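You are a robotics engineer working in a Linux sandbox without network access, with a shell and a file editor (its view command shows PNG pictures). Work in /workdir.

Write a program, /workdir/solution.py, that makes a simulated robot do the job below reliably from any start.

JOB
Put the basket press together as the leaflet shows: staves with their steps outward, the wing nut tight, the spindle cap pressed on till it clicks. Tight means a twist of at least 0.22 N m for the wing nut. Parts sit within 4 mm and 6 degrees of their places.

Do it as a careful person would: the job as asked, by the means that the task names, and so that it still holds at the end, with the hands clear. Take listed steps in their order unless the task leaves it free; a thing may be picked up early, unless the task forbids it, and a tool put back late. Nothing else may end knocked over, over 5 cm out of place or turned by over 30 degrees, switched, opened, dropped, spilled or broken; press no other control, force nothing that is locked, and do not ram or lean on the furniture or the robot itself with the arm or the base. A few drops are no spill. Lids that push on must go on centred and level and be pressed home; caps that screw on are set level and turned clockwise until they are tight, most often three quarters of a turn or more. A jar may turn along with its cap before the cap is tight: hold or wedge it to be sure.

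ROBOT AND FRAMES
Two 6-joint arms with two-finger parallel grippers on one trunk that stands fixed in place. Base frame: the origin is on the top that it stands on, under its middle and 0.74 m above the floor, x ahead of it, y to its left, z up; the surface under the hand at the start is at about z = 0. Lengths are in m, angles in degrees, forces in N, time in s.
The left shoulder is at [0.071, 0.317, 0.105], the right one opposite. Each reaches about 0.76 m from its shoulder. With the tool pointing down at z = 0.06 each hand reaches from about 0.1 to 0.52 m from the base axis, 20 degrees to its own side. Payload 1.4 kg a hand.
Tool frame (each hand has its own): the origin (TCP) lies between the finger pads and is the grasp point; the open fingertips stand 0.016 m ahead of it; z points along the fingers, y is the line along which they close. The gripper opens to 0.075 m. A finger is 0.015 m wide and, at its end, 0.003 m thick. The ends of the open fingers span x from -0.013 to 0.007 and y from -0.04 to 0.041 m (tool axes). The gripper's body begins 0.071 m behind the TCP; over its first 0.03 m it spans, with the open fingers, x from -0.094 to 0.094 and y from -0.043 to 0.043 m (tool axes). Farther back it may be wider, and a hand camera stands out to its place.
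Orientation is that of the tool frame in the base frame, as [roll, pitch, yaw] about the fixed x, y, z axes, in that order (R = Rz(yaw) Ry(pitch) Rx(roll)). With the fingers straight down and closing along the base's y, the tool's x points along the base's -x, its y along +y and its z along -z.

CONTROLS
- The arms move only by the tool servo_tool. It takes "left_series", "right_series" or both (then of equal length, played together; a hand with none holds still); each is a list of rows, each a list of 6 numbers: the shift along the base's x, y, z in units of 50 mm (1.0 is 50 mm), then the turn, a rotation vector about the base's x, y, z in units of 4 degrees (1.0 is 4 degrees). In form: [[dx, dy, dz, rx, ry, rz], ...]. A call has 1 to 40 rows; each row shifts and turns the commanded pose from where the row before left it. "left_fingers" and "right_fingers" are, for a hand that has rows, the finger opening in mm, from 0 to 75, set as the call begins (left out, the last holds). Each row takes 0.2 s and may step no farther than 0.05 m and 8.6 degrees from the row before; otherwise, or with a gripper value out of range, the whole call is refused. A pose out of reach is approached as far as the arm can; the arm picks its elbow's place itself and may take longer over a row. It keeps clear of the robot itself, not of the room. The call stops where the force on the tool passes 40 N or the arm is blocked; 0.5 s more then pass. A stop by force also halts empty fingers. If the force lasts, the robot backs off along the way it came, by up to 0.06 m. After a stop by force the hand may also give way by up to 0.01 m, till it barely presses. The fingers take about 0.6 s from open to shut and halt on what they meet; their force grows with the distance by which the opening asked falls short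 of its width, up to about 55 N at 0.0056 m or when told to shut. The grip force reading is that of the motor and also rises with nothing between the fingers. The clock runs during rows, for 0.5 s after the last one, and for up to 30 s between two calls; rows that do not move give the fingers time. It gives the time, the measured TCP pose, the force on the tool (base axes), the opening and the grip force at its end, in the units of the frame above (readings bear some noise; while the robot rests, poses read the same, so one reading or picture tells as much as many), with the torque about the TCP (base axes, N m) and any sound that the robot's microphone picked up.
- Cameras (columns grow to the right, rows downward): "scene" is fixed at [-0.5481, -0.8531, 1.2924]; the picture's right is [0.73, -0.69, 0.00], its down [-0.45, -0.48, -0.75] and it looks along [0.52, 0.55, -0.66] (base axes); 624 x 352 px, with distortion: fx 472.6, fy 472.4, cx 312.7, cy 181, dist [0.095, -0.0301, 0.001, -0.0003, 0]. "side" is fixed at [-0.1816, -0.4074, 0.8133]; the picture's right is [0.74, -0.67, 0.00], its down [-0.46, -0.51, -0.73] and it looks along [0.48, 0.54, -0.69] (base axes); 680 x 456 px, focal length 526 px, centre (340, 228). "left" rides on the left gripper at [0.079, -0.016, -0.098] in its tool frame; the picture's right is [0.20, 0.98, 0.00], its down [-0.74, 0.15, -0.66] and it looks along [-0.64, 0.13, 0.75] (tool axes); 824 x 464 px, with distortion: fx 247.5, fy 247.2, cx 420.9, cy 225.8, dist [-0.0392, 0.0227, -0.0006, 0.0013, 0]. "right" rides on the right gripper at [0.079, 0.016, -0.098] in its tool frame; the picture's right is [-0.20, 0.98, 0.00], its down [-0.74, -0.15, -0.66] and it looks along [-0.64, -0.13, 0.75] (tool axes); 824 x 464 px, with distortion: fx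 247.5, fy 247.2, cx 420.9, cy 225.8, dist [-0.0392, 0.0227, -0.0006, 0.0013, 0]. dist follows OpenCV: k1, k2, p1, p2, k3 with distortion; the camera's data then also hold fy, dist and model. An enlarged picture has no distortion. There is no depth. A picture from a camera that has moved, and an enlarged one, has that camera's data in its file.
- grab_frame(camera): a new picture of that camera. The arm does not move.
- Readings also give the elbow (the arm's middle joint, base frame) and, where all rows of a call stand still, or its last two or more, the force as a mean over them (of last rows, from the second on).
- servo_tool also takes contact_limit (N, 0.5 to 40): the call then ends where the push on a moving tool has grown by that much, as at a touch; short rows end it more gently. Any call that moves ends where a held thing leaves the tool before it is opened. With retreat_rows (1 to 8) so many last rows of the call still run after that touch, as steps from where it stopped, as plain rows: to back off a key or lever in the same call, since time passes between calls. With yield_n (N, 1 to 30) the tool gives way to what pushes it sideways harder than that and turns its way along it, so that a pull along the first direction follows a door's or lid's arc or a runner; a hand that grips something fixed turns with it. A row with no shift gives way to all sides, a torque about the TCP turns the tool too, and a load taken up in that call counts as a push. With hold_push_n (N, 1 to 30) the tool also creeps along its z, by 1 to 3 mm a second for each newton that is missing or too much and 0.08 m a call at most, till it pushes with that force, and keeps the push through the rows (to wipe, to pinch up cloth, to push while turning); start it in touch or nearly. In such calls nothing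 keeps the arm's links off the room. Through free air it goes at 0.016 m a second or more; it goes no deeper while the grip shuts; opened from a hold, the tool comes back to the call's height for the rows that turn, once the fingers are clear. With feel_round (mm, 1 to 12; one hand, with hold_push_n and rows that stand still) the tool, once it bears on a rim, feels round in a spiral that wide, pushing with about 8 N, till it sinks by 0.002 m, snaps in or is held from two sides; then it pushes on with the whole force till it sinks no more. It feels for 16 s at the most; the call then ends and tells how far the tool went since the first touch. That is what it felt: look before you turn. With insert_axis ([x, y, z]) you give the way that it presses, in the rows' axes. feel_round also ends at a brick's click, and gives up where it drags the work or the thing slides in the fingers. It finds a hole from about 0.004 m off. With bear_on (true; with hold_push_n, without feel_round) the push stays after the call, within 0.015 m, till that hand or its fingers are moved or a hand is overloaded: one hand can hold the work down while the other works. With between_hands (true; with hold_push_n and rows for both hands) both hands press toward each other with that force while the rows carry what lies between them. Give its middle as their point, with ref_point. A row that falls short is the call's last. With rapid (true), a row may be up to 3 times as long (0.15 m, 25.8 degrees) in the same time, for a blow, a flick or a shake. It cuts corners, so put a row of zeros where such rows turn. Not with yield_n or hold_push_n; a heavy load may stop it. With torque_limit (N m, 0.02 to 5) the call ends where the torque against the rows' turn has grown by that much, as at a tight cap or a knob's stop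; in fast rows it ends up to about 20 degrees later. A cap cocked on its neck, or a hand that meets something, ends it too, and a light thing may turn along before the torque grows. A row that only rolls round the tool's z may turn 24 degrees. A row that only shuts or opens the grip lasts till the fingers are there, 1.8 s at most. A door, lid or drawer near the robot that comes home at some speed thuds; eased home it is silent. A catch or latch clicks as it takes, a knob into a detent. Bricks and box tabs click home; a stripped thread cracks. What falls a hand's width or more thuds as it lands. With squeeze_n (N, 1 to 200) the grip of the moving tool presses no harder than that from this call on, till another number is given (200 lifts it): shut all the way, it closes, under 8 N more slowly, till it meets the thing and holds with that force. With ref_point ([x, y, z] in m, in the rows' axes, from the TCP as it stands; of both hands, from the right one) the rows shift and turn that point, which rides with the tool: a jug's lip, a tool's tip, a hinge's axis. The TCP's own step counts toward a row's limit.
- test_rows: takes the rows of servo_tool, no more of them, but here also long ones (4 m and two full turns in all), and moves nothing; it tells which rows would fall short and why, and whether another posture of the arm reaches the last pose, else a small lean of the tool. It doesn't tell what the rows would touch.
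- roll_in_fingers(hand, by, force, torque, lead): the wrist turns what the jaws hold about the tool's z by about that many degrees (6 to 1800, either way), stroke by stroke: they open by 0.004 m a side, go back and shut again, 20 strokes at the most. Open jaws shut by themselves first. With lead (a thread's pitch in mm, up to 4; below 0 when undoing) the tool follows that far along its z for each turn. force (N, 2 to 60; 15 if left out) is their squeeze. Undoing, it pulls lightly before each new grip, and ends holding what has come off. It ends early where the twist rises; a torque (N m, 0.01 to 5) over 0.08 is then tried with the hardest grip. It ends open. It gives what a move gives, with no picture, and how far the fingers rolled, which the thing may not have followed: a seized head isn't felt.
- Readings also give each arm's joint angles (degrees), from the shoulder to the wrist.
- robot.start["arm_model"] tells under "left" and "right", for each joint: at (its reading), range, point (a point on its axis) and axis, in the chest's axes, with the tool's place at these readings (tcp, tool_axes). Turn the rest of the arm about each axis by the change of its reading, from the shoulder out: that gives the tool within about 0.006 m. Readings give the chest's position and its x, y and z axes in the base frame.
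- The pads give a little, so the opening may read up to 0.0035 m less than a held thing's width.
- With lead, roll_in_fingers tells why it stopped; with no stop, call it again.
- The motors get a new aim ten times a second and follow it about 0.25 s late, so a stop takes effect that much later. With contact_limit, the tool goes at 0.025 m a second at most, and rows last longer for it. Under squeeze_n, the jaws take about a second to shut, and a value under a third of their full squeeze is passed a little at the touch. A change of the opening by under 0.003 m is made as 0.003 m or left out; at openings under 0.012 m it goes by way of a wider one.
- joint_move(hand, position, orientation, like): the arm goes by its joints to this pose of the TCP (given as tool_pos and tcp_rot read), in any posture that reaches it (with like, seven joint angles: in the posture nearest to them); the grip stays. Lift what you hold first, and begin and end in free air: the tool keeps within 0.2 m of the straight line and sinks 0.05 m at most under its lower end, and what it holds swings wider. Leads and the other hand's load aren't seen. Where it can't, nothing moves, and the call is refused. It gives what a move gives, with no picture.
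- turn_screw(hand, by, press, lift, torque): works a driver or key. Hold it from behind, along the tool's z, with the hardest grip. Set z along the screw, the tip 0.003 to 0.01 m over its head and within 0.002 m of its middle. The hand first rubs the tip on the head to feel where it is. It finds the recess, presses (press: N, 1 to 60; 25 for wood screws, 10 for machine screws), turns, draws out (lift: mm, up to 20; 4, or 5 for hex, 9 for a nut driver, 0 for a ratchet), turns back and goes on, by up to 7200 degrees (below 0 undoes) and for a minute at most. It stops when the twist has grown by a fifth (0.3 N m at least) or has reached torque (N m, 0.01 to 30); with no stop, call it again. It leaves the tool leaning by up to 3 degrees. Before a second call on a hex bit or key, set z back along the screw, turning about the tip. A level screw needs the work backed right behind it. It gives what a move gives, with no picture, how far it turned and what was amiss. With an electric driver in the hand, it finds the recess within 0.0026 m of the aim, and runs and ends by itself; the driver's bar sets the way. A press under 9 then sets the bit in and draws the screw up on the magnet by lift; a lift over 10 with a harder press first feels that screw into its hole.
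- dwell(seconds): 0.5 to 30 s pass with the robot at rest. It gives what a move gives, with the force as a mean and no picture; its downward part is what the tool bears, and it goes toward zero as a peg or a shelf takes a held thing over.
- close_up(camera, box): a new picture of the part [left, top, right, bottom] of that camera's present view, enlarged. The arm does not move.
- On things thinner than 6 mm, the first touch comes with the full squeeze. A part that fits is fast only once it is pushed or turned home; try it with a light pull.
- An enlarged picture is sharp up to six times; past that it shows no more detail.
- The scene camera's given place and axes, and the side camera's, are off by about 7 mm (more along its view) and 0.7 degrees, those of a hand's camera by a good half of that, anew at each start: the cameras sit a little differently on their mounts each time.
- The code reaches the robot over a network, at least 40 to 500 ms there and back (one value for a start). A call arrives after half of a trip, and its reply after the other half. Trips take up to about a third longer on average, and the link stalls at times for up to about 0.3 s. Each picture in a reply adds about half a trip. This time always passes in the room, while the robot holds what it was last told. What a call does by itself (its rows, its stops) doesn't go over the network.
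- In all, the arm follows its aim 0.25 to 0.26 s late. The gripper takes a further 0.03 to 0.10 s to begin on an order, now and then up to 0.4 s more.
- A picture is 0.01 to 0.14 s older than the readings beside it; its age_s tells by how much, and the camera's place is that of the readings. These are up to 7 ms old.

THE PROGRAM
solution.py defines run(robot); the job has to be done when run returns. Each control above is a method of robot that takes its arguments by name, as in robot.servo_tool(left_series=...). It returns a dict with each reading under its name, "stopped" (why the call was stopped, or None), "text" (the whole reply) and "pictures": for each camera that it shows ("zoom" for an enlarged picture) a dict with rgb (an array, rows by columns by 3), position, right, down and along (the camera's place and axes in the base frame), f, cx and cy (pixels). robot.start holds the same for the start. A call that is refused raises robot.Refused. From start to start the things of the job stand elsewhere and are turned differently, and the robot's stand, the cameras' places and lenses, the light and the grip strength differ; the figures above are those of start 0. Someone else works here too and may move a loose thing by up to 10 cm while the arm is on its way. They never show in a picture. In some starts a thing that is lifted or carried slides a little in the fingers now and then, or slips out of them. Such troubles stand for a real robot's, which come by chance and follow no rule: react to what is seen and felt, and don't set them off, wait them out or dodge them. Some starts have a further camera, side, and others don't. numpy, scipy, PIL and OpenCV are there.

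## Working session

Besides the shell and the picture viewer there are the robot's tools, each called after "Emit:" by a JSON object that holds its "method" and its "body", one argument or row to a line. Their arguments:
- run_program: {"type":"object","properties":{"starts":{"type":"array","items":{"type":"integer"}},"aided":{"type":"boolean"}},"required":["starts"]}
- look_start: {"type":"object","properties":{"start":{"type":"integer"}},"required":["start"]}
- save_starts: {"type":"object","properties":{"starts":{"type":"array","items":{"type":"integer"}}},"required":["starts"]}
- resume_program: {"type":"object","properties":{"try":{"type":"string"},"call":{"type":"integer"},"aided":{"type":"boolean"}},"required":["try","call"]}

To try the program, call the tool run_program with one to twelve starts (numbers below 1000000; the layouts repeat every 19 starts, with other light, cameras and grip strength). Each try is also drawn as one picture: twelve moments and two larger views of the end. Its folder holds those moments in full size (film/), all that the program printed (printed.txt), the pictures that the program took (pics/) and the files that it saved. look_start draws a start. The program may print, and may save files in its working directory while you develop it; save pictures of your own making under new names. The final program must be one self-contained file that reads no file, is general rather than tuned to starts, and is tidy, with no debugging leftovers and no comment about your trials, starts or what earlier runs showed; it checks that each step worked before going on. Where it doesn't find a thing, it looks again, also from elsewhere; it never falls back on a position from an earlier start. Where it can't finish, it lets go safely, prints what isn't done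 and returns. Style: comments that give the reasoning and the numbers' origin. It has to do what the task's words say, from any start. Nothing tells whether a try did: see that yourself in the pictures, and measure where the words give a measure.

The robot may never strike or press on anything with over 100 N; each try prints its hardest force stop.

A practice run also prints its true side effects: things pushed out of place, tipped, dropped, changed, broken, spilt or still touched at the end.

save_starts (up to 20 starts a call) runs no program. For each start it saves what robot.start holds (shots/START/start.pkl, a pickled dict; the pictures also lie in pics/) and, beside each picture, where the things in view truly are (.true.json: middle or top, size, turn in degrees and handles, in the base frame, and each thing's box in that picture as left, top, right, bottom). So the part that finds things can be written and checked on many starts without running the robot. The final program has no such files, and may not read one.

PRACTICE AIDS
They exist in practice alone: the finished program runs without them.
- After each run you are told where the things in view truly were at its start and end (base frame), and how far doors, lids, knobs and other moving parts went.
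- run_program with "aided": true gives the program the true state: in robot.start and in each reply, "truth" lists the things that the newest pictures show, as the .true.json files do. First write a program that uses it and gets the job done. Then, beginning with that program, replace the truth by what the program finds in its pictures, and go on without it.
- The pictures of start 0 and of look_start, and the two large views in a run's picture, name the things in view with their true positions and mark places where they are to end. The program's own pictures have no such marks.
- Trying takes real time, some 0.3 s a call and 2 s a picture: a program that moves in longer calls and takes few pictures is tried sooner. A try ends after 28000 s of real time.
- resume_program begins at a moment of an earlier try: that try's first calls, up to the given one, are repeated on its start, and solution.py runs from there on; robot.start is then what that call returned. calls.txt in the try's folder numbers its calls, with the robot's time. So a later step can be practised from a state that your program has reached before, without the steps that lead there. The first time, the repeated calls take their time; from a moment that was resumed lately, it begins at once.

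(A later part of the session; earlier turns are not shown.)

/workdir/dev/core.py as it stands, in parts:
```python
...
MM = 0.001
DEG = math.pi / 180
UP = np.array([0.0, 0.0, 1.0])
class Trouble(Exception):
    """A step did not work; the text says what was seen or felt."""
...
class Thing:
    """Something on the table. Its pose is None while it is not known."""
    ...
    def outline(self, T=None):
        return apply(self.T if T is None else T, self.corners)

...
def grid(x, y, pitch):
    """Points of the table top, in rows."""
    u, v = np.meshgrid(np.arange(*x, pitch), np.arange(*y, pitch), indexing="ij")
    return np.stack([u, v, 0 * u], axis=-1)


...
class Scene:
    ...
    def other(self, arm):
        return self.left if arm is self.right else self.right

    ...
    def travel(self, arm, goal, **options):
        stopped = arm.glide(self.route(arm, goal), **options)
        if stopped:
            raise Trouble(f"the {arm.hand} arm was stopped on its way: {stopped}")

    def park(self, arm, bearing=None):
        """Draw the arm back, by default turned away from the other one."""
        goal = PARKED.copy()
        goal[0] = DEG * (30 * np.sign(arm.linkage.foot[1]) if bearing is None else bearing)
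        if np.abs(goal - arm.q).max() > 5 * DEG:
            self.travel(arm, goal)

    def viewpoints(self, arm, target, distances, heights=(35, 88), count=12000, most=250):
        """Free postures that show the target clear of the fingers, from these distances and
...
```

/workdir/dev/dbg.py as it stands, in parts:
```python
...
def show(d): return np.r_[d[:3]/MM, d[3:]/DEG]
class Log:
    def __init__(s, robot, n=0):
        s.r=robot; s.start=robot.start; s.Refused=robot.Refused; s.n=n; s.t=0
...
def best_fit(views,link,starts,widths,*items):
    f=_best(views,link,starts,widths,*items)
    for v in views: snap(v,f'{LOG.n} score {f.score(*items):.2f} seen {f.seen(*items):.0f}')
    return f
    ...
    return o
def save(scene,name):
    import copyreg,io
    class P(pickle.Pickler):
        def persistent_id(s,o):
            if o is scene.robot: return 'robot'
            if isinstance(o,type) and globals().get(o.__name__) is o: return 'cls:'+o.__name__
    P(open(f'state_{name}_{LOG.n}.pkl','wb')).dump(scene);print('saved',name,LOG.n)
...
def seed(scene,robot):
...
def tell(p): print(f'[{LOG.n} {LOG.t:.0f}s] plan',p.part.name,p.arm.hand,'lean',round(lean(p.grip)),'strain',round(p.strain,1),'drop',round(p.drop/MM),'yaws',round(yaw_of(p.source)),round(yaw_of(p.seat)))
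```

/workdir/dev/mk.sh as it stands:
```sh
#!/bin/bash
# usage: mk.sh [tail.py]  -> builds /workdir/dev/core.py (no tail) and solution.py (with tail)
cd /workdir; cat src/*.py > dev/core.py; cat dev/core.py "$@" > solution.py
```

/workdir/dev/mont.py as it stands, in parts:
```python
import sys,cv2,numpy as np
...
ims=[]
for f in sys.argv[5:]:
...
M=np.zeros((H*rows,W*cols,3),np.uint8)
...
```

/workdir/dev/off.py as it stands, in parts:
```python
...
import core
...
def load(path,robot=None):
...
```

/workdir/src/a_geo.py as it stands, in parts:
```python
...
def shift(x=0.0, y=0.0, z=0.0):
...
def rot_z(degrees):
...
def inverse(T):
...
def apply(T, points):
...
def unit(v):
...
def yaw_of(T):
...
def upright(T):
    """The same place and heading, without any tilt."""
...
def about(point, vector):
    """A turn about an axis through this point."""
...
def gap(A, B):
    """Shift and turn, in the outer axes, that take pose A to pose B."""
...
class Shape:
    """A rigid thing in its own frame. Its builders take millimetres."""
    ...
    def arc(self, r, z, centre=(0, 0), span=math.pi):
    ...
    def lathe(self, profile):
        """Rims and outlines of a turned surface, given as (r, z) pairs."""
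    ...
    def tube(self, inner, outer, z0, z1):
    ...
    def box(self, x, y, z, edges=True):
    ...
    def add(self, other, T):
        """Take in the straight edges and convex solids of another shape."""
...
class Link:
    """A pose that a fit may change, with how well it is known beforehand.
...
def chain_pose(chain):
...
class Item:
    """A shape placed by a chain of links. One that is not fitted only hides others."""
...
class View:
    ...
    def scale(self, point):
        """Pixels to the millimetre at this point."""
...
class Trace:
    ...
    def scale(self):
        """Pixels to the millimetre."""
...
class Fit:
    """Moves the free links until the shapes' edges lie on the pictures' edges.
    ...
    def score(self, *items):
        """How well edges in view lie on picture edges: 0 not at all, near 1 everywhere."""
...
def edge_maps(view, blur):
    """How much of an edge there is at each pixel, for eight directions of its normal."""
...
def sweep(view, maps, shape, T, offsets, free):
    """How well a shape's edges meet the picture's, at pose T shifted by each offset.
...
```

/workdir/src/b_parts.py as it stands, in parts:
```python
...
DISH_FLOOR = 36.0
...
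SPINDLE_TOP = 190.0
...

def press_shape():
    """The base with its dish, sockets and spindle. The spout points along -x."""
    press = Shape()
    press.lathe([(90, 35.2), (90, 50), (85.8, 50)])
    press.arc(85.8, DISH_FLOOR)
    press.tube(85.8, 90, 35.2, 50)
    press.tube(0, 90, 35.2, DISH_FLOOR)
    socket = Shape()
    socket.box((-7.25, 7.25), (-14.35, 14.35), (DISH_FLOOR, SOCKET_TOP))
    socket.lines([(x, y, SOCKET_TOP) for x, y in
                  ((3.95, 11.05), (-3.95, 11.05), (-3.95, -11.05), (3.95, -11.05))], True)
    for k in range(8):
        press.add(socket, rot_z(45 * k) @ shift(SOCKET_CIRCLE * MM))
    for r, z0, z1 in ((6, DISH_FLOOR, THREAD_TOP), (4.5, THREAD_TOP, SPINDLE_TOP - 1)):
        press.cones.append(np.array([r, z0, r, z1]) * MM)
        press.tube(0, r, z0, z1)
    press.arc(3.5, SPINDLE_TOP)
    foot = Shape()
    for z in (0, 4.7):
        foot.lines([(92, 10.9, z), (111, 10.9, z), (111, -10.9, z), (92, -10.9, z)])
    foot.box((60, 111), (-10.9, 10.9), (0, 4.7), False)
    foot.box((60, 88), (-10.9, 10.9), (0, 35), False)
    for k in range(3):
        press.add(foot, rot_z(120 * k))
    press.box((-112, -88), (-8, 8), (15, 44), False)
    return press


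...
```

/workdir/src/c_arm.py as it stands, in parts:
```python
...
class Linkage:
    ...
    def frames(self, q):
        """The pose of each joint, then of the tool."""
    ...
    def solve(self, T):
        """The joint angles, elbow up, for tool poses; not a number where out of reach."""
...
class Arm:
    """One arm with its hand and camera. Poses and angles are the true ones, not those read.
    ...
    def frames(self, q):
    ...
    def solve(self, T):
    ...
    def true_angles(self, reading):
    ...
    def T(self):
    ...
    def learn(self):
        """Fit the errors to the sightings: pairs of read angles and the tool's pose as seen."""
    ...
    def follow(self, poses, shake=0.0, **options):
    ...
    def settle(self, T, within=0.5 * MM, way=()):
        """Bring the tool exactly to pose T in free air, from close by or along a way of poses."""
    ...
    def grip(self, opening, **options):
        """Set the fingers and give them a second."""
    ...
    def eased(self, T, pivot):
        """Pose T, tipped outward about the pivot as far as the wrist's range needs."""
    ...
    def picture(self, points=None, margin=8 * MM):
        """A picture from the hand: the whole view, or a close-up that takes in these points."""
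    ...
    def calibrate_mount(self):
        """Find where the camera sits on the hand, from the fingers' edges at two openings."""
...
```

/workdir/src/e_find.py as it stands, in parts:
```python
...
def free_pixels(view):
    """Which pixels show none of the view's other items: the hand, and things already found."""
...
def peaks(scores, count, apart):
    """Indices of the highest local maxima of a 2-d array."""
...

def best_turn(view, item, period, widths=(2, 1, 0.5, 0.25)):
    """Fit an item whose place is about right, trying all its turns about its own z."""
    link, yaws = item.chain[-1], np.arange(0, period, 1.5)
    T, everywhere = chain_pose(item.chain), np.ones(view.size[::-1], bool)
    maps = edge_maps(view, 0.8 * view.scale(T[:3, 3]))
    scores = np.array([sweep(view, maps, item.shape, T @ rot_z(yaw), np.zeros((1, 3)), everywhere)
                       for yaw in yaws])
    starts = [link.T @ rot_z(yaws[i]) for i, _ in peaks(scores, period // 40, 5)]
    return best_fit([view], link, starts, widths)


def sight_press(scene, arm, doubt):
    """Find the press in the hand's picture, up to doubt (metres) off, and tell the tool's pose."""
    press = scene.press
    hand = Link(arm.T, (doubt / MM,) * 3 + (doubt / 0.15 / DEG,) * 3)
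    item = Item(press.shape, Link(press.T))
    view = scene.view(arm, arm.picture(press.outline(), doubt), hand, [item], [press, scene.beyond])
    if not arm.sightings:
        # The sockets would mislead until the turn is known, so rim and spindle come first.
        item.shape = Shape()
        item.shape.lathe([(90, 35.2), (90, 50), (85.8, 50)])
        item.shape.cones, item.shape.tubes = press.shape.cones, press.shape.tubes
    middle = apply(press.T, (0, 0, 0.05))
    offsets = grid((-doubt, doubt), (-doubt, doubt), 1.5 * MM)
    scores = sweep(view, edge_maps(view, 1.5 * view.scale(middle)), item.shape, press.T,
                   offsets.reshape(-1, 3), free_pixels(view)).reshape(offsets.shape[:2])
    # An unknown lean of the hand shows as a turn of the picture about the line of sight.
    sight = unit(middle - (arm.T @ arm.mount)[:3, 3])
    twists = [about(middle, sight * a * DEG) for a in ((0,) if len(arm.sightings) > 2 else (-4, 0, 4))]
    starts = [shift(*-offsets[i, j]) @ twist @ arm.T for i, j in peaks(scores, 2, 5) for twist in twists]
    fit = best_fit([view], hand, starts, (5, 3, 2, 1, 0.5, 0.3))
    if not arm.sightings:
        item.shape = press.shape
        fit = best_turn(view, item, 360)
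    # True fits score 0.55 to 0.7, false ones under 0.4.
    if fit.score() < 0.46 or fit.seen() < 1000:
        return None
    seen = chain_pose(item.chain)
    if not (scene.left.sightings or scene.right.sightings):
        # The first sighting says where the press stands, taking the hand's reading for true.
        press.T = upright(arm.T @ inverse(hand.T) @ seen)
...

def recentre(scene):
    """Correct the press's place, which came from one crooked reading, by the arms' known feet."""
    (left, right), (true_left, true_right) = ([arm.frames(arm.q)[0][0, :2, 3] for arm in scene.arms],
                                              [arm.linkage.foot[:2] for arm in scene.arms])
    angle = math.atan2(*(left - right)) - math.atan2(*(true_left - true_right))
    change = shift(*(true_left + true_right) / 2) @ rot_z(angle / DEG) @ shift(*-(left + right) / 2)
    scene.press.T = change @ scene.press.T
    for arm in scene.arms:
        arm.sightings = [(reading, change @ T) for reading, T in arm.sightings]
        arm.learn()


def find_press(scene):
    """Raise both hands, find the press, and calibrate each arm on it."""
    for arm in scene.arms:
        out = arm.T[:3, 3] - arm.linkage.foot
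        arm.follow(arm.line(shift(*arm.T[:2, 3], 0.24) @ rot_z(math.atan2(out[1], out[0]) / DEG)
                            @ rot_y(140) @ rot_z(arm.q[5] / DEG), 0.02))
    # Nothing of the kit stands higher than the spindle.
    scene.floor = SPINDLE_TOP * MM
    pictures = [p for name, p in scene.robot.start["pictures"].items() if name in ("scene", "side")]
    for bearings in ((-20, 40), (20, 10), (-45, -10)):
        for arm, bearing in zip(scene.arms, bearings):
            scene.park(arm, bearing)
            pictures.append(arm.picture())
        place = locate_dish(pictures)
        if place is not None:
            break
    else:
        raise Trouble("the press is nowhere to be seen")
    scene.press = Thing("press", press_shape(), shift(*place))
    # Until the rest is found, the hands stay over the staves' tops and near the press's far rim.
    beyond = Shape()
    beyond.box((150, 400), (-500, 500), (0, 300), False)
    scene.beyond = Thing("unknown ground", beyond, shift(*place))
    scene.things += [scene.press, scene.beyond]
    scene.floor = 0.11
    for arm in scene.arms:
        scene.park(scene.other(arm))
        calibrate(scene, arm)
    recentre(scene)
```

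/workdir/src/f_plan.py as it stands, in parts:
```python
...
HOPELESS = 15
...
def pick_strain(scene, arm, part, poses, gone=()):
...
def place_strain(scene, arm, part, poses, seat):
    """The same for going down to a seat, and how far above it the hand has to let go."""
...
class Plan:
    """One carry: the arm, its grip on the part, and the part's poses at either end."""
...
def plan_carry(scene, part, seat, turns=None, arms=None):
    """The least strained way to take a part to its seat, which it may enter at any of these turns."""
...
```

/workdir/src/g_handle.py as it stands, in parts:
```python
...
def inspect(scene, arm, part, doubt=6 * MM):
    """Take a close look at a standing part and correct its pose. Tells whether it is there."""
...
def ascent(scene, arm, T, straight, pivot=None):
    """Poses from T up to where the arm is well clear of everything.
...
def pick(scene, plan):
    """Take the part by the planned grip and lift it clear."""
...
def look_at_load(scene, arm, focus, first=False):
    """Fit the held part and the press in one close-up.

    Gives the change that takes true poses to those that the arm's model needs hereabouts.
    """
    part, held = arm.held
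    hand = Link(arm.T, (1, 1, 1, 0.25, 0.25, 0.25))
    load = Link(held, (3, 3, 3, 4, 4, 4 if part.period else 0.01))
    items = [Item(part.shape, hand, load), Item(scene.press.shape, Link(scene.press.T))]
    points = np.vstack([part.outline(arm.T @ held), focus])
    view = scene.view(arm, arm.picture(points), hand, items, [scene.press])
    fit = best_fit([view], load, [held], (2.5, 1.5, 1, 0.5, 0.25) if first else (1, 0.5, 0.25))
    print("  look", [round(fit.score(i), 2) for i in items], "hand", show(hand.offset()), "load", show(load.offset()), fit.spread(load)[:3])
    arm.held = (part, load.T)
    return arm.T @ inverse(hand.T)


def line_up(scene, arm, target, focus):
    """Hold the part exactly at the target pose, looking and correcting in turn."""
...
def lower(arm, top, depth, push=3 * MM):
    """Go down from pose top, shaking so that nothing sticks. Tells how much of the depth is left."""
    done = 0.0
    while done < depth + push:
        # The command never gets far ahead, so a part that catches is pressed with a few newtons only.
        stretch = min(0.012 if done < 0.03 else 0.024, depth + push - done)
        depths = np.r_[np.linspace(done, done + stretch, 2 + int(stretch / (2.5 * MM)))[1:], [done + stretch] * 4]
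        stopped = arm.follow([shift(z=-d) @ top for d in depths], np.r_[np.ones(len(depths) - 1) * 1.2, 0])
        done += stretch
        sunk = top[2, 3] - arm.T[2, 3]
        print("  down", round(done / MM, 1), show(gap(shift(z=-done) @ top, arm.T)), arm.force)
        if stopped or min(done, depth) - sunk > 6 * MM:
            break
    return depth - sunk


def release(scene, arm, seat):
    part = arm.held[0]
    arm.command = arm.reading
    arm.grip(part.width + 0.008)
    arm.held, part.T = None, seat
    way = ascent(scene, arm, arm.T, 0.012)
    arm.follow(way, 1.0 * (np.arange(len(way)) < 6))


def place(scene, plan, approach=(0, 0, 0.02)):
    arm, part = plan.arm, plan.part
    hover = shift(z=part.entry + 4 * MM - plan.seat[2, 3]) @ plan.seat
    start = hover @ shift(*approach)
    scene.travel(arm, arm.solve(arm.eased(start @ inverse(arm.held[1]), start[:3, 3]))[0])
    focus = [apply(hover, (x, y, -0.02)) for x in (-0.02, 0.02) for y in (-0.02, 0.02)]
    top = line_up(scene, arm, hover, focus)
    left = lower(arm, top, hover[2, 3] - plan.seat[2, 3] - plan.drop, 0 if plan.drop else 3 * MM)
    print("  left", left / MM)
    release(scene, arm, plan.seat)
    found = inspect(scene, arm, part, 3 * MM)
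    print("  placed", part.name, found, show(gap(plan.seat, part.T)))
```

View /workdir/pics/m.png

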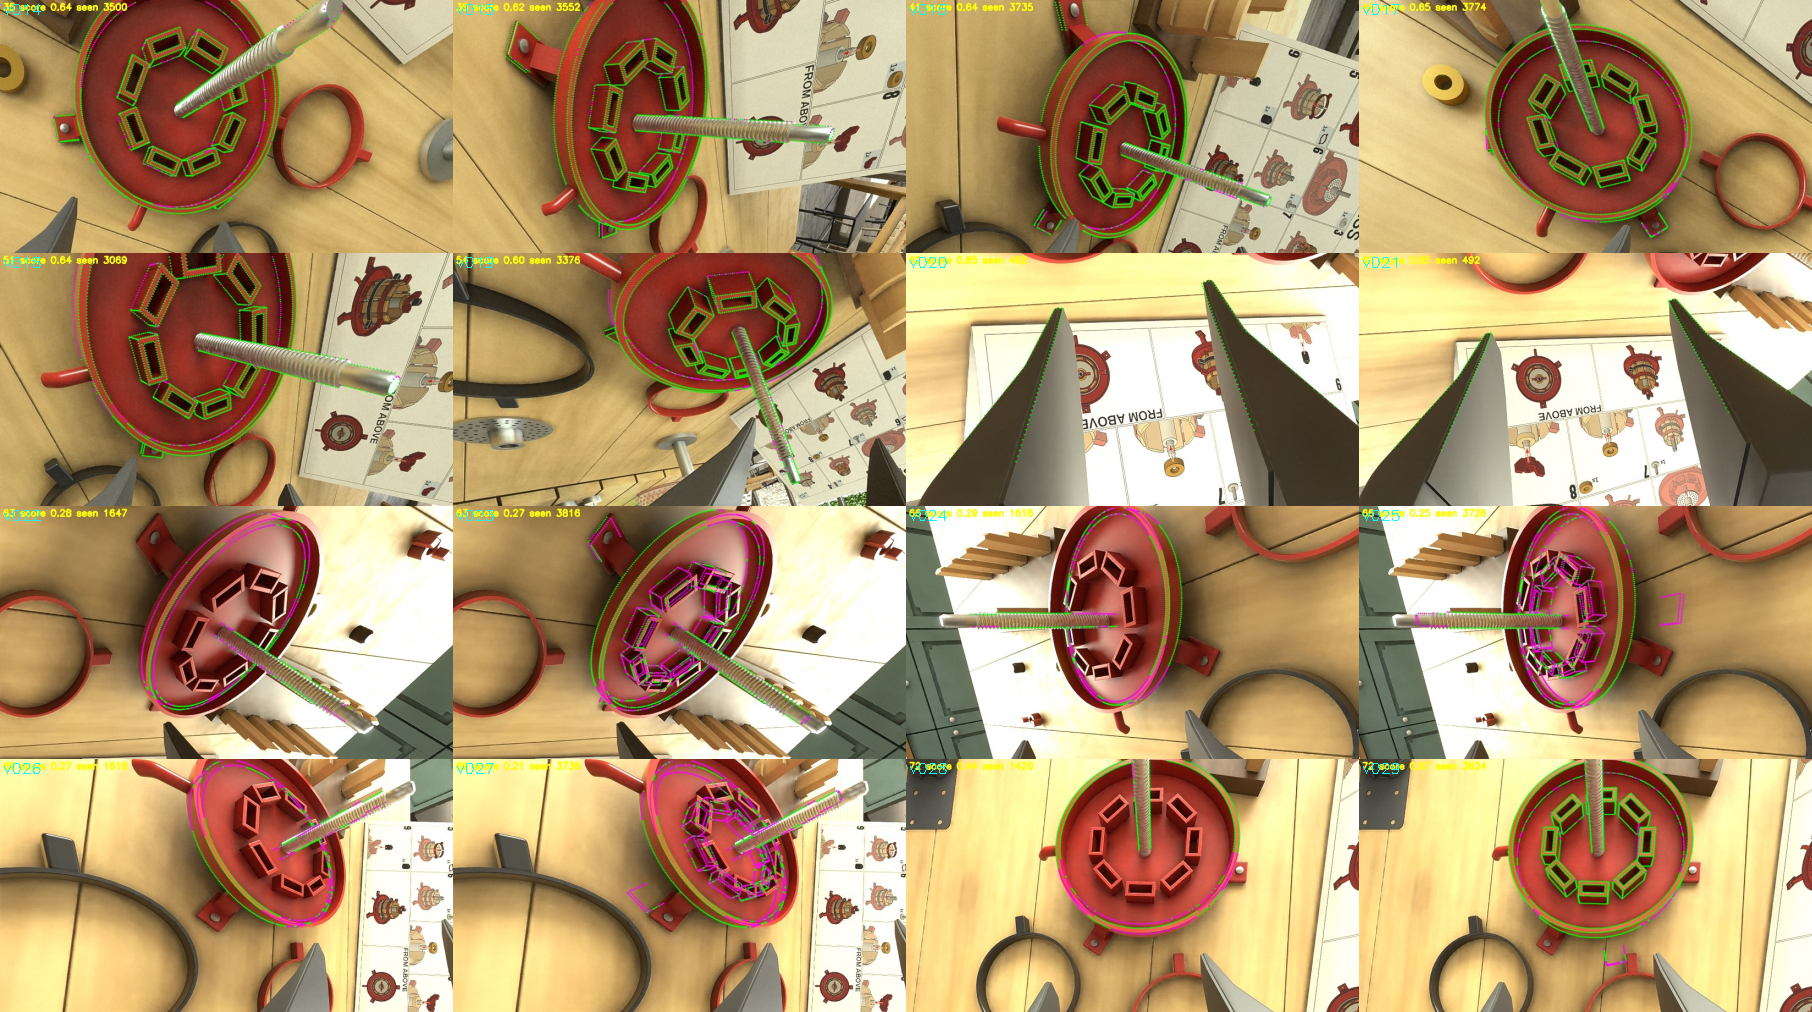

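```bash
cd /workdir; python dev/mont.py pics/m.png 2 1 0 $(ls runs/013_start2/v*.jpg | tail -4); cat > dev/t7.py <<'EOF'
from off import *
for f in sys.argv[1:]:
  sc=load(f);P0=sc.press.T.copy()
  data=[(np.array([r for r,_ in a.sightings]),inverse(P0)@np.array([T for _,T in a.sightings])) for a in sc.arms]
  for base in (30,1):
    D=Arm.DOUBT.copy();D[10:12]=base*MM;D[12]=min(10,base)*MM;D[13:15]=min(.5,base*.1)*DEG
    n=len(D)
    def mis(x):
        P=P0@shift(*x[-3:-1]*.03)@rot_z(x[-1]*5);out=[]
        for k,(a,(R,S)) in enumerate(zip(sc.arms,data)):
            a.errors=x[k*n:k*n+n]*D;M=a.frames(a.true_angles(R))[-1];S=P@S
            out+=[(S-M)[:,:3,3].ravel()/.0005,Rotation.from_matrix(S[:,:3,:3]@M[:,:3,:3].transpose(0,2,1)).as_rotvec().ravel()/(.12*DEG)]
        mis.P=P;mis.out=out
        return np.concatenate(out+[x])
    t=time.time();r=least_squares(mis,np.zeros(2*n+3),loss='soft_l1',f_scale=2);mis(r.x)
    print(base,'cost',round(r.cost,1),'press',mis.P[:2,3]/MM,round(yaw_of(mis.P),2),[round(np.sqrt((o**2).mean()),2) for o in mis.out],round(time.time()-t,1))
    for a in sc.arms: print('   ',a.errors[:10]/DEG,a.errors[10:13]/MM,a.errors[16:19]/MM)
EOF
cd dev; python t7.py ../runs/013_start2/state_cal_79.pkl ../runs/011_start12/state_cal_58.pkl
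```

```text
30 cost 40.9 press [344.79 154.7 ] 0.54 [np.float64(0.85), np.float64(0.94), np.float64(0.82), np.float64(0.79)] 0.5
    [ 0.46  0.6  -0.16  2.37  0.2   0.56  0.73 -0.35  1.02 -1.7 ] [ 1.64  2.49 -3.91] [ 1.04 -0.43 -3.78]
    [-0.07  0.16 -0.9   0.36 -1.47  1.5   0.74  1.89  0.41  2.26] [-2.31 -1.25 -0.38] [-0.13 -0.26  0.7 ]
1 cost 80.4 press [345.68 155.55] 0.84 [np.float64(1.02), np.float64(1.15), np.float64(0.95), np.float64(0.99)] 0.7
    [ 0.85  0.38  0.54  1.8   0.05  0.76  0.6  -0.46  0.11 -4.25] [ 0.01  1.03 -0.94] [ 1.31 -0.33 -3.24]
    [ 0.17  0.29 -0.68  0.32 -1.33  1.32  0.99  1.5   1.01  3.76] [-0.01 -1.03 -0.45] [-0.09 -0.02  1.09]
30 cost 62.9 press [349.72 143.38] -0.3 [np.float64(1.16), np.float64(1.61), np.float64(1.11), np.float64(0.83)] 1.5
    [-0.5  -0.23 -0.44  5.07 -0.72 -1.57  2.32  1.76  2.17  0.08] [20.83 -3.04 -1.49] [ 0.97 -1.37 -2.12]
    [-0.14  0.52 -0.38 -1.61  0.87 -0.    0.77  1.1   1.71  1.85] [-9.38 -4.8  -0.18] [ 0.34  0.06 -0.1 ]
1 cost 81.5 press [336.72 161.01] 2.57 [np.float64(1.15), np.float64(1.7), np.float64(1.12), np.float64(0.93)] 1.2
    [ 2.4  -0.25 -0.23  4.85 -0.72 -1.56  2.14  1.72  1.94 -1.51] [ 0.09  0.83 -0.44] [ 1.06 -1.41 -2.22]
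    [ 2.69  0.38 -0.35 -1.62  0.94 -0.14  1.08  1.13  2.06  2.15] [-0.07 -0.87 -0.41] [ 0.33  0.16 -0.29]
```

View /workdir/pics/m.png

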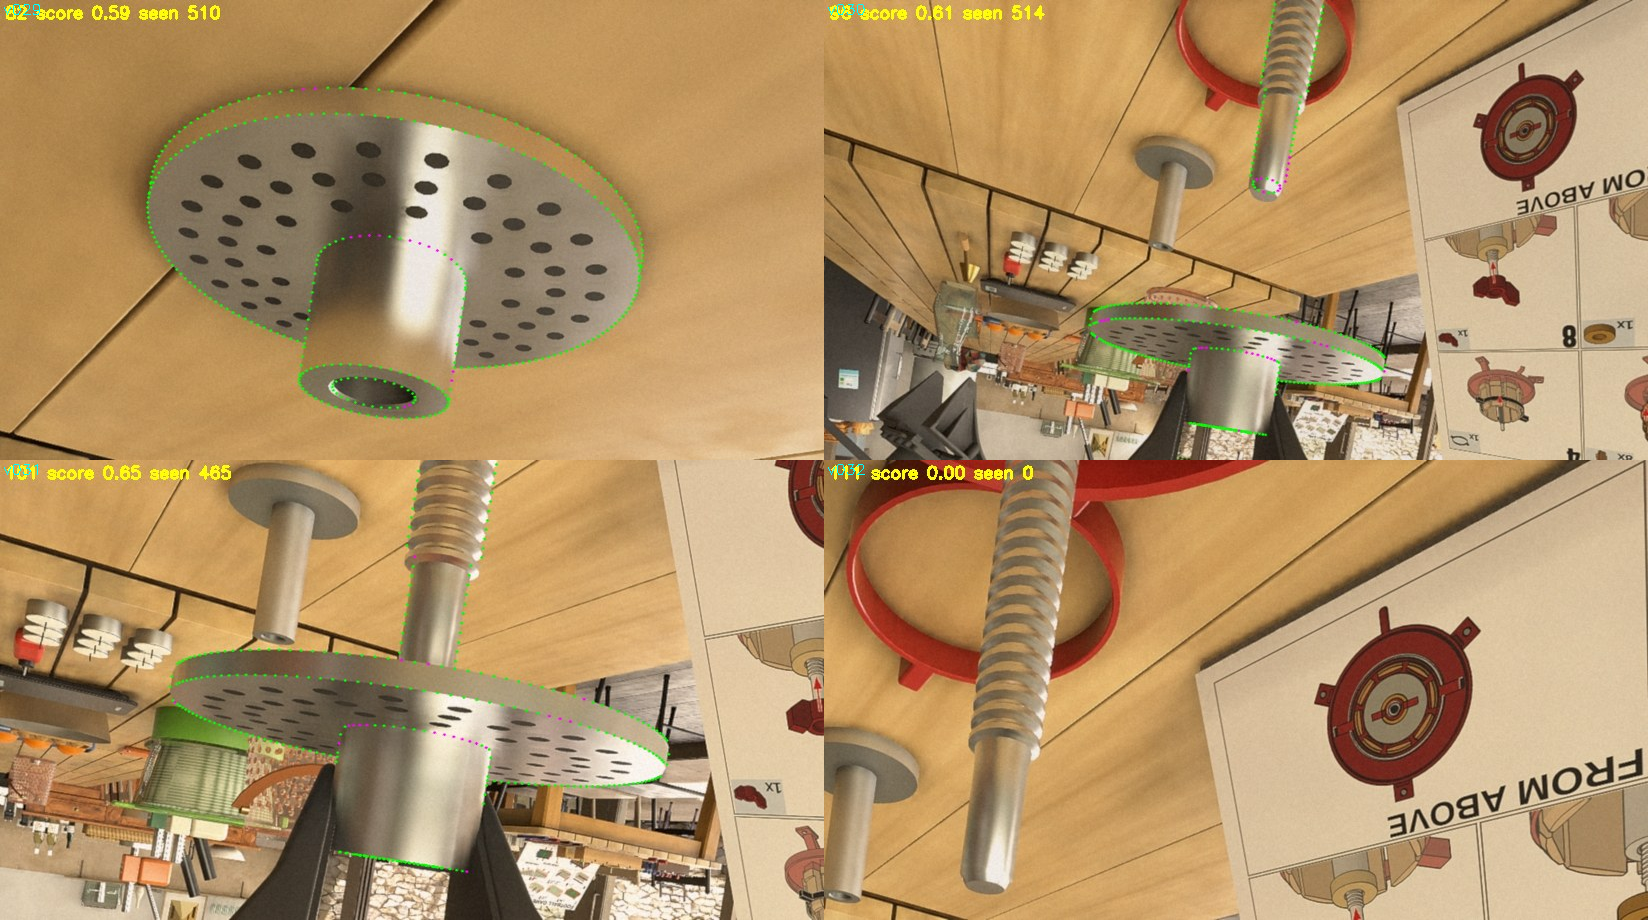

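```bash
cd /workdir; python - <<'EOF'
p='src/b_parts.py';s=open(p).read()
s=s.replace('''def press_shape():
    """The base with its dish, sockets and spindle. The spout points along -x."""
    press = Shape()
    press.lathe([(90, 35.2), (90, 50), (85.8, 50)])
    press.arc(85.8, DISH_FLOOR)
    press.tube(85.8, 90, 35.2, 50)
    press.tube(0, 90, 35.2, DISH_FLOOR)
    socket = Shape()
''','''def dish_shape(sockets=8):
    """The dish with its spindle and sockets."""
    press = Shape()
    press.lathe([(90, 35.2), (90, 50), (85.8, 50)])
    press.arc(85.8, DISH_FLOOR)
    press.tube(85.8, 90, 35.2, 50)
    press.tube(0, 90, 35.2, DISH_FLOOR)
    socket = Shape()
''').replace("    for k in range(8):\n        press.add(socket","    for k in range(sockets):\n        press.add(socket")
s=s.replace('''    press.arc(3.5, SPINDLE_TOP)
    foot = Shape()
''','''    press.arc(3.5, SPINDLE_TOP)
    return press


def feet_shape():
    """The three feet, and the spout, which points along -x."""
    feet, foot = Shape(), Shape()
''').replace('''        press.add(foot, rot_z(120 * k))
    press.box((-112, -88), (-8, 8), (15, 44), False)
    return press
''','''        feet.add(foot, rot_z(120 * k))
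    feet.box((-112, -88), (-8, 8), (15, 44), False)
    return feet


def press_shape():
    press = dish_shape()
    press.add(feet_shape(), np.eye(4))
    return press
''')
open(p,'w').write(s)

p='src/e_find.py';s=open(p).read()
i=s.index('def best_turn');j=s.index('def recentre')
s=s[:i]+'''def best_turn(view, item, period, widths=(2, 1, 0.5, 0.25)):
    """Fit an item whose place is about right, trying all its turns about its own z."""
    link, yaws = item.chain[-1], np.arange(0, period, 1.5)
    T, everywhere = chain_pose(item.chain), np.ones(view.size[::-1], bool)
    maps = edge_maps(view, 0.8 * view.scale(T[:3, 3]))
    scores = np.array([sweep(view, maps, item.shape, T @ rot_z(yaw), np.zeros((1, 3)), everywhere)
                       for yaw in yaws])
    return best_fit([view], link, [link.T @ rot_z(yaws[i]) for i, _ in peaks(scores, 3, 5)], widths)


def sight_press(scene, arm):
    """Find the dish in the hand's picture. Gives the tool's true pose, or None, and how well
    the feet show at each of the eight turns that the sockets leave open."""
    press, first = scene.press, not (scene.left.sightings or scene.right.sightings)
    doubt = 0.045 if len(arm.sightings) < 2 else 0.02
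    hand = Link(arm.T, (doubt / MM,) * 3 + (doubt / 0.15 / DEG,) * 3)
    # The sockets would mislead until their turn is known, so at first rim and spindle go alone.
    item = Item(dish_shape(0) if first else press.shape, Link(press.T))
    view = scene.view(arm, arm.picture(press.outline(), doubt + 0.01), hand, [item], [press, scene.beyond])
    middle, eye = apply(press.T, (0, 0, 0.05)), (arm.T @ arm.mount)[:3, 3]
    sight = unit(middle - eye)
    across = unit(np.cross(sight, UP))
    offsets = grid((-doubt, doubt), (-doubt, doubt), 1.5 * MM) @ [across, np.cross(sight, across), sight]
    maps, free, starts = edge_maps(view, 1.5 * view.scale(middle)), free_pixels(view), []
    for depth in (0,) if len(arm.sightings) > 2 else (-0.02, 0, 0.02):
        scores = sweep(view, maps, item.shape, press.T, offsets.reshape(-1, 3) + depth * sight, free)
        for i, j in peaks(scores.reshape(offsets.shape[:2]), 2, 5):
            # The dish may seem displaced because it is, or because the hand leans.
            lean = about(eye, np.cross(offsets[i, j], sight) / np.linalg.norm(middle - eye))
            starts += [shift(*-depth * sight) @ about(middle, sight * twist * DEG) @ change @ arm.T
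                       for change in (lean, shift(*-offsets[i, j]))
                       for twist in ((0,) if arm.sightings else (-3, 3))]
    fit = best_fit([view], hand, starts, (4, 2, 1, 0.5, 0.3))
    if first:
        item.shape = press.shape
        fit = best_turn(view, item, 45)
    # True fits score 0.55 to 0.7, false ones under 0.4.
    if fit.score() < 0.46 or fit.seen() < 1000:
        return None, 0
    seen = chain_pose(item.chain)
    if first:
        # The first sighting says where the press stands, taking the hand's reading for true.
        press.T = upright(arm.T @ inverse(hand.T) @ seen)
        press.T[2, 3] = 0
    tool, votes = press.T @ inverse(seen) @ hand.T, []
    for k in range(8):
        feet = Item(feet_shape(), Link(press.T @ rot_z(45 * k)))
        fit = Fit([scene.view(arm, view.picture, Link(tool), [feet], [scene.beyond])], (0.5,))
        votes.append(fit.seen() * (fit.score() - 0.15))
    return tool, np.array(votes)


def calibrate(scene, arm):
    """Look at the press from postures as unlike as can be, until the arm's errors are known."""
    choices = scene.viewpoints(arm, apply(scene.press.T, (0, 0, 0.06)), (0.2, 0.34), (35, 75))
    steepness = unit((arm.frames(choices)[-1] @ arm.mount)[:, :3, 3] - scene.press.T[:3, 3])[:, 2]
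    taken, mounted, votes = [arm.q], False, 0
    for _ in range(18):
        # The dish is easiest to find from above. Later each step goes a moderate way, so that
        # the last sightings still tell where to look.
        worth = cdist(choices, taken).min(1) - 0.4 * np.linalg.norm(choices - arm.q, axis=1)
        taken.append(choices[np.argmax(worth if arm.sightings else np.minimum(worth, 0.1) + steepness)])
        try:
            scene.travel(arm, taken[-1])
        except Trouble:
            continue
        mounted = mounted or arm.calibrate_mount()
        seen, feet = sight_press(scene, arm) if mounted else (None, 0)
        if seen is not None:
            arm.sightings.append((arm.reading, seen))
            arm.learn()
            votes = votes + feet
        if len(arm.sightings) == 8:
            return votes
    raise Trouble(f"the {arm.hand} camera does not make out the press")


'''+s[j:]
s=s.replace('Thing("press", press_shape(), shift(*place))','Thing("press", dish_shape(), shift(*place))')
s=s.replace('''    for arm in scene.arms:
        scene.park(scene.other(arm))
        calibrate(scene, arm)
    recentre(scene)
''','''    votes = 0
    for arm in scene.arms:
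        scene.park(scene.other(arm))
        votes = votes + calibrate(scene, arm)
    print("votes", votes.round())
    scene.things.remove(scene.press)
    scene.press = Thing("press", press_shape(), scene.press.T @ rot_z(45 * votes.argmax()))
    scene.things.append(scene.press)
    recentre(scene)
''')
open(p,'w').write(s)

p='src/f_plan.py';s=open(p).read()
s+='''

def plan_stave(scene, staves, seats):
    """The next stave to carry, such that each of the others still has a socket that suits it."""
    arm, holds = scene.left, np.array(staves[0].grips)
    now = np.array([pick_strain(scene, arm, stave, upright(stave.T) @ holds) for stave in staves])
    later = np.array([pick_strain(scene, arm, stave, upright(stave.T) @ holds, staves) for stave in staves])
    places = np.array([place_strain(scene, arm, staves[0], seat @ holds, seat)[0] for seat in seats])
    best = np.minimum((later[:, None] + places).min(2), 2 * HOPELESS)
    plans = []
    for i, j in zip(*linear_sum_assignment(best)):
        k = (now[i] + places[j]).argmin()
        plan = Plan(now[i, k] + places[j, k], arm, staves[i], holds[k], upright(staves[i].T), seats[j], 0)
        if plan.strain < HOPELESS:
            plans.append((plan.strain - 0.9 * best[i, j], plan))
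    return min(plans, key=lambda pair: pair[0])[1] if plans else None
'''
open(p,'w').write(s)

p='src/g_handle.py';s=open(p).read()
s=s.replace("hand = Link(arm.T, (1, 1, 1, 0.25, 0.25, 0.25))","hand = Link(arm.T, (1, 1, 2, 0.4, 0.4, 0.25))")
i=s.index('def release(')
s=s[:i]+'''def release(scene, arm, seat):
    """Let go, and look at the part on the way up. Tells how far it is from its seat, or None."""
    part = arm.held[0]
    arm.command = arm.reading
    arm.grip(part.width + 0.008)
    arm.held, part.T = None, seat
    way = ascent(scene, arm, arm.T, 0.012)
    arm.follow(way[:6], 1.0)
    found = inspect(scene, arm, part, 3 * MM)
    if way[6:]:
        arm.follow(way[6:])
    return gap(seat, part.T) if found else None


def place(scene, plan, approach=(0, 0, 0.012)):
    arm, part = plan.arm, plan.part
    hover = shift(z=part.entry + 4 * MM - plan.seat[2, 3]) @ plan.seat
    start = hover @ shift(*approach)
    scene.travel(arm, arm.solve(arm.eased(start @ inverse(arm.held[1]), start[:3, 3]))[0])
    arm.settle(arm.aim, 3 * MM)
    focus = [apply(hover, (x, y, -0.025)) for x in (-0.02, 0.02) for y in (-0.02, 0.02)]
    top = line_up(scene, arm, hover, focus)
    left = lower(arm, top, hover[2, 3] - plan.seat[2, 3] - plan.drop, 0 if plan.drop else 3 * MM)
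    print("  left", left / MM)
    error = release(scene, arm, plan.seat)
    print("  placed", part.name, None if error is None else show(error))
'''
s=s.replace('''    print("  down", round(done / MM, 1), show(gap(shift(z=-done) @ top, arm.T)), arm.force)
''','''    print("  down", round(done / MM, 1), show(gap(shift(z=-done) @ top, arm.T)), arm.force)
''')
open(p,'w').write(s)
EOF
cat >> dev/dbg.py <<'EOF'
def _tinit(s,*a):
    Exception.__init__(s,*a);print(f'  [{LOG.n}] TROUBLE',*a)
Trouble.__init__=_tinit
def steps(scene,first=0,last=99):
    P=scene.press.T;parts=scene.parts
    if not hasattr(scene,'loose'): scene.loose=parts[1:9];scene.seats=[P@rot_z(45*k)@shift(.0475,0,.036) for k in range(8)]
    Z={0:36,9:68,10:104,11:58,12:146}
    for n in range(first,min(last,13)):
        if 1<=n<=8:
            plan=plan_stave(scene,scene.loose,scene.seats)
            if plan is None: print('no plan');continue
            tell(plan);pick(scene,plan);place(scene,plan,(.03,0,.006))
            scene.loose.remove(plan.part);scene.seats=[S for S in scene.seats if S is not plan.seat]
        else:
            plan=plan_carry(scene,parts[n],P@shift(z=Z[n]*MM)@rot_z(90))
            if plan is None: print('no plan');continue
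            tell(plan);pick(scene,plan);place(scene,plan)
        save(scene,f's{n+1}')
EOF
cat > dev/e10.py <<'EOF'
def run(robot):
    global LOG
    LOG=robot=Log(robot);t0=time.time()
    scene=Scene(robot);find_press(scene)
    for arm in scene.arms:
        R,S=map(np.array,zip(*arm.sightings));M=arm.frames(arm.true_angles(R))[-1]
        print(arm.hand,'rms',np.sqrt(np.mean([show(gap(a,b))**2 for a,b in zip(M,S)],0)),'err',arm.errors[:10]/DEG)
    seed(scene,robot)
    for arm in scene.arms: scene.park(arm)
    save(scene,'s0')
    try: steps(scene,0,3)
    except Trouble: pass
    print('\n'*40)
EOF
sed -i 's/^def save(scene,name):/def save(scene,name):\n    for a in scene.arms: a.reply=None/' dev/dbg.py
dev/mk.sh dev/dbg.py dev/e10.py
```

```text
(no output)
```

Emit:
{"method": "run_program", "body": {
  "starts": [0],
  "aided": true
}}

```text
start 0: the program ran to its end; ended at 338 s after 136 calls; force stops 0; side effects: pressoir stave3 is still touched; picture: runs/014_start0/film.png
truly, at the start (base frame, m): drain plate middle [0.245, -0.156, 0.011], turned -74.0 degrees; beech stave middle [0.415, 0.46, 0.053], turned 80.0 degrees; beech stave middle [0.405, 0.399, 0.053], turned 80.0 degrees; beech stave middle [0.394, 0.337, 0.053], turned 80.0 degrees; beech stave middle [0.384, 0.276, 0.053], turned 80.0 degrees; beech stave middle [0.491, 0.447, 0.053], turned -100.0 degrees; beech stave middle [0.48, 0.386, 0.053], turned -100.0 degrees; beech stave middle [0.47, 0.325, 0.053], turned -100.0 degrees; beech stave middle [0.46, 0.264, 0.053], turned -100.0 degrees; wide hoop middle [0.225, 0.007, 0.007], turned -78.0 degrees; narrow hoop middle [0.404, -0.023, 0.007], turned -82.0 degrees; press plate middle [0.478,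 -0.221, 0.044], turned -120.0 degrees; thrust collar middle [0.322, 0.299, 0.005], turned -67.0 degrees; wing nut middle [0.24, 0.42, 0.013], turned -96.0 degrees; spindle cap middle [0.337, 0.44, 0.011], turned -69.0 degrees; tea light middle [0.41, -0.59, 0.028], turned 114.0 degrees
truly, at the end (base frame, m): drain plate middle [0.35, 0.15, 0.047], turned 89.0 degrees; beech stave middle [0.415, 0.46, 0.053], turned 80.0 degrees; beech stave middle [0.405, 0.399, 0.053], turned 80.0 degrees; beech stave middle [0.395, 0.336, 0.095], turned 80.0 degrees; beech stave middle [0.384, 0.276, 0.053], turned 80.0 degrees; beech stave middle [0.491, 0.447, 0.053], turned -100.0 degrees; beech stave middle [0.48, 0.386, 0.053], turned -100.0 degrees; beech stave middle [0.47, 0.325, 0.053], turned -100.0 degrees; beech stave middle [0.46, 0.264, 0.053], turned -100.0 degrees; wide hoop middle [0.225, 0.007, 0.007], turned -78.0 degrees; narrow hoop middle [0.404, -0.023, 0.007], turned -82.0 degrees; press plate middle [0.478, -0.221, 0.044], turned -120.0 degrees; thrust collar middle [0.322, 0.299, 0.005], turned -67.0 degrees; wing nut middle [0.24, 0.42, 0.013], turned -96.0 degrees; spindle cap middle [0.337, 0.44, 0.011], turned -69.0 degrees; stave holder middle [0.437, 0.362, 0.01], turned -100.0 degrees
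votes [ 504. -134. -178. -169. -170. -177. -190. -149.]
left rms [0.53 0.83 0.67 0.41 0.14 0.21] err [-3.6  -0.71  0.22 -3.81 -1.38  0.26  3.17 -0.61 -0.08  3.18]
right rms [0.72 0.39 0.6  0.04 0.05 0.11] err [-3.65 -0.78 -0.12  3.99 -1.58 -4.11  1.65  0.34  3.98  2.85]
gauge [0.47 3.71] -3.1762048972129566
saved s0 79
[79 160s] plan drain plate left lean -38 strain 3.7 drop 10 yaws 43 -153
  gripped drain plate 22.8 [ 0.12  0.52  1.35 -0.07 -0.1  -0.21]
  look [0.74, 0.59] hand [-0.35 -0.22  0.31 -0.09 -0.11  0.18] load [ 0.24 -0.09 -0.88 -0.08 -0.05  0.  ] [0.06 0.06 0.21]
  error [ 1.35 -1.62 -9.78 -0.17 -0.22 -0.  ]
  look [0.73, 0.57] hand [-0.16 -0.11  0.49  0.14 -0.01  0.11] load [ 0.02 -0.    0.01 -0.01 -0.01  0.  ] [0.06 0.06 0.21]
  error [-0.79  0.41 -0.5  -0.09  0.    0.  ]
  look [0.74, 0.57] hand [-0.08 -0.29  0.35 -0.16 -0.09  0.11] load [-0.   -0.01 -0.01  0.    0.02 -0.  ] [0.06 0.06 0.21]
  error [ 0.61 -0.72 -0.55  0.32  0.11  0.  ]
  look [0.75, 0.56] hand [-0.61  0.08  0.21  0.24 -0.05 -0.15] load [-0.   -0.    0.   -0.01 -0.01  0.  ] [0.06 0.06 0.21]
  error [ 0.13  0.45  0.47 -0.14 -0.08 -0.  ]
  down 12.0 [ 0.4  -0.75  0.46 -0.08 -0.02  0.12] [-1.1  0.4 -2. ]
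  down 24.0 [-0.24  0.8   0.47  0.07 -0.17  0.19] [-1.5 -0.2 -2.6]
  down 36.0 [ 0.46  0.25  0.94 -0.18 -0.18  0.11] [ 0.7 -1.3 -0.8]
  down 60.0 [-0.57 -0.06  1.5  -0.    0.01 -0.12] [ 0.4  0.3 -1.9]
  down 84.0 [-0.15  0.1   1.58  0.    0.01 -0.02] [ 0.6  0.3 -0.9]
  down 108.0 [-0.56  0.41  1.86  0.12 -0.04 -0.05] [-0.1  0.2 -1.3]
  down 132.0 [-0.61  0.01  2.04 -0.24 -0.22 -0.14] [ 0.2 -0.5 -0.5]
  down 148.5 [-0.6   0.3   2.06 -0.25 -0.21  0.05] [-1.1  0.8 -2.7]
  left 2.063535408036221
  placed drain plate [-1.72 -1.41  0.75 -0.2  -0.09  0.  ]
saved s1 123
[123 293s] plan stave left lean 45 strain 0.9 drop 0 yaws 167 -3
  gripped stave 7.2 [-0.47  0.38  1.01  0.01 -0.02  0.27]
  [136] TROUBLE the left arm finds no free way
```

```bash
cd /workdir; grep -v '^$' runs/014_start0/printed.txt
```

```text
votes [ 504. -134. -178. -169. -170. -177. -190. -149.]
left rms [0.53 0.83 0.67 0.41 0.14 0.21] err [-3.6  -0.71  0.22 -3.81 -1.38  0.26  3.17 -0.61 -0.08  3.18]
right rms [0.72 0.39 0.6  0.04 0.05 0.11] err [-3.65 -0.78 -0.12  3.99 -1.58 -4.11  1.65  0.34  3.98  2.85]
gauge [0.47 3.71] -3.1762048972129566
saved s0 79
[79 160s] plan drain plate left lean -38 strain 3.7 drop 10 yaws 43 -153
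  gripped drain plate 22.8 [ 0.12  0.52  1.35 -0.07 -0.1  -0.21]
  look [0.74, 0.59] hand [-0.35 -0.22  0.31 -0.09 -0.11  0.18] load [ 0.24 -0.09 -0.88 -0.08 -0.05  0.  ] [0.06 0.06 0.21]
  error [ 1.35 -1.62 -9.78 -0.17 -0.22 -0.  ]
  look [0.73, 0.57] hand [-0.16 -0.11  0.49  0.14 -0.01  0.11] load [ 0.02 -0.    0.01 -0.01 -0.01  0.  ] [0.06 0.06 0.21]
  error [-0.79  0.41 -0.5  -0.09  0.    0.  ]
  look [0.74, 0.57] hand [-0.08 -0.29  0.35 -0.16 -0.09  0.11] load [-0.   -0.01 -0.01  0.    0.02 -0.  ] [0.06 0.06 0.21]
  error [ 0.61 -0.72 -0.55  0.32  0.11  0.  ]
  look [0.75, 0.56] hand [-0.61  0.08  0.21  0.24 -0.05 -0.15] load [-0.   -0.    0.   -0.01 -0.01  0.  ] [0.06 0.06 0.21]
  error [ 0.13  0.45  0.47 -0.14 -0.08 -0.  ]
  down 12.0 [ 0.4  -0.75  0.46 -0.08 -0.02  0.12] [-1.1  0.4 -2. ]
  down 24.0 [-0.24  0.8   0.47  0.07 -0.17  0.19] [-1.5 -0.2 -2.6]
  down 36.0 [ 0.46  0.25  0.94 -0.18 -0.18  0.11] [ 0.7 -1.3 -0.8]
  down 60.0 [-0.57 -0.06  1.5  -0.    0.01 -0.12] [ 0.4  0.3 -1.9]
  down 84.0 [-0.15  0.1   1.58  0.    0.01 -0.02] [ 0.6  0.3 -0.9]
  down 108.0 [-0.56  0.41  1.86  0.12 -0.04 -0.05] [-0.1  0.2 -1.3]
  down 132.0 [-0.61  0.01  2.04 -0.24 -0.22 -0.14] [ 0.2 -0.5 -0.5]
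  down 148.5 [-0.6   0.3   2.06 -0.25 -0.21  0.05] [-1.1  0.8 -2.7]
  left 2.063535408036221
  placed drain plate [-1.72 -1.41  0.75 -0.2  -0.09  0.  ]
saved s1 123
[123 293s] plan stave left lean 45 strain 0.9 drop 0 yaws 167 -3
  gripped stave 7.2 [-0.47  0.38  1.01  0.01 -0.02  0.27]
  [136] TROUBLE the left arm finds no free way
```

```bash
cd /workdir; sed -i 's/for base in (30,1):/for base,j1 in ((30,3),(30,.7),(1,.7),(3,.7)):/; s/D\[12\]=min(10,base)\*MM;D\[13:15\]=min(.5,base\*.1)\*DEG/D[0]=j1*DEG/' dev/t7.py; sed -i "s/\[round(np.sqrt((o\*\*2).mean()),2) for o in mis.out\]/np.array([np.sqrt((o**2).mean()) for o in mis.out])/" dev/t7.py; cd dev; python t7.py ../runs/013_start2/state_cal_79.pkl ../runs/011_start12/state_cal_58.pkl ../runs/014_start0/state_s0_79.pkl | grep -v '^   '; python - <<'EOF'
from off import *
sc=load('../runs/014_start0/state_s0_79.pkl')
a=sc.left;R,S=map(np.array,zip(*a.sightings));M=a.frames(a.true_angles(R))[-1]
for r,m,s in zip(R,M,S): print((r/DEG).round(),show(gap(m,s)))
EOF
```

```text
30 cost 40.9 press [344.79 154.7 ] 0.54 [0.85 0.94 0.82 0.79] 0.6
30 cost 41.0 press [345.1 154.1] 0.36 [0.85 0.94 0.82 0.79] 0.5
1 cost 43.7 press [344.1 155.6] 0.85 [0.82 0.97 0.85 0.82] 0.5
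3 cost 41.7 press [344.69 154.77] 0.69 [0.85 0.94 0.82 0.79] 0.5
30 cost 62.9 press [349.72 143.38] -0.3 [1.16 1.61 1.11 0.83] 0.8
30 cost 62.9 press [349.15 144.37] -0.01 [1.16 1.62 1.11 0.83] 0.8
1 cost 72.8 press [336.61 160.3 ] 2.43 [1.16 1.62 1.16 0.84] 0.8
3 cost 69.9 press [339.29 156.18] 1.55 [1.16 1.62 1.13 0.83] 0.8
30 cost 81.5 press [354.82 141.48] -1.03 [1.38 2.3  1.18 0.62] 0.8
30 cost 81.9 press [352.67 146.13] 0.32 [1.37 2.29 1.18 0.62] 0.8
1 cost 95.0 press [357.86 135.  ] -3.03 [1.39 2.31 1.19 0.63] 0.8
3 cost 92.5 press [355.44 140.18] -2.02 [1.38 2.3  1.18 0.63] 0.7
[  1. -12.  98.  66.  25. -60.] [ 0.    0.24  0.15  0.05 -0.11 -0.02]
[ 10. -49. 121.  60.  43. 103.] [-0.54 -0.53  0.14  0.06  0.16  0.02]
[-48. -62. 120.  77.  -9. 101.] [ 0.65  0.8   1.66 -1.05 -0.03  0.08]
[-95. -45. 118. 100. -40.  38.] [-0.7  -0.11 -0.16 -0.16  0.02 -0.01]
[ -69.  -37.  103.   98.  -40. -109.] [ 0.26 -0.34 -0.49  0.34 -0.11 -0.22]
[-43. -30. 115.  54. -28. -74.] [-0.06  0.2  -0.73  0.24  0.2  -0.26]
[ -15.  -54.  132.   54.   -6. -111.] [-0.39  1.03  0.16 -0.09 -0.21 -0.07]
[ 25. -63. 125.  91.  36. -69.] [ 0.91 -1.82 -0.12 -0.14  0.11  0.48]
```

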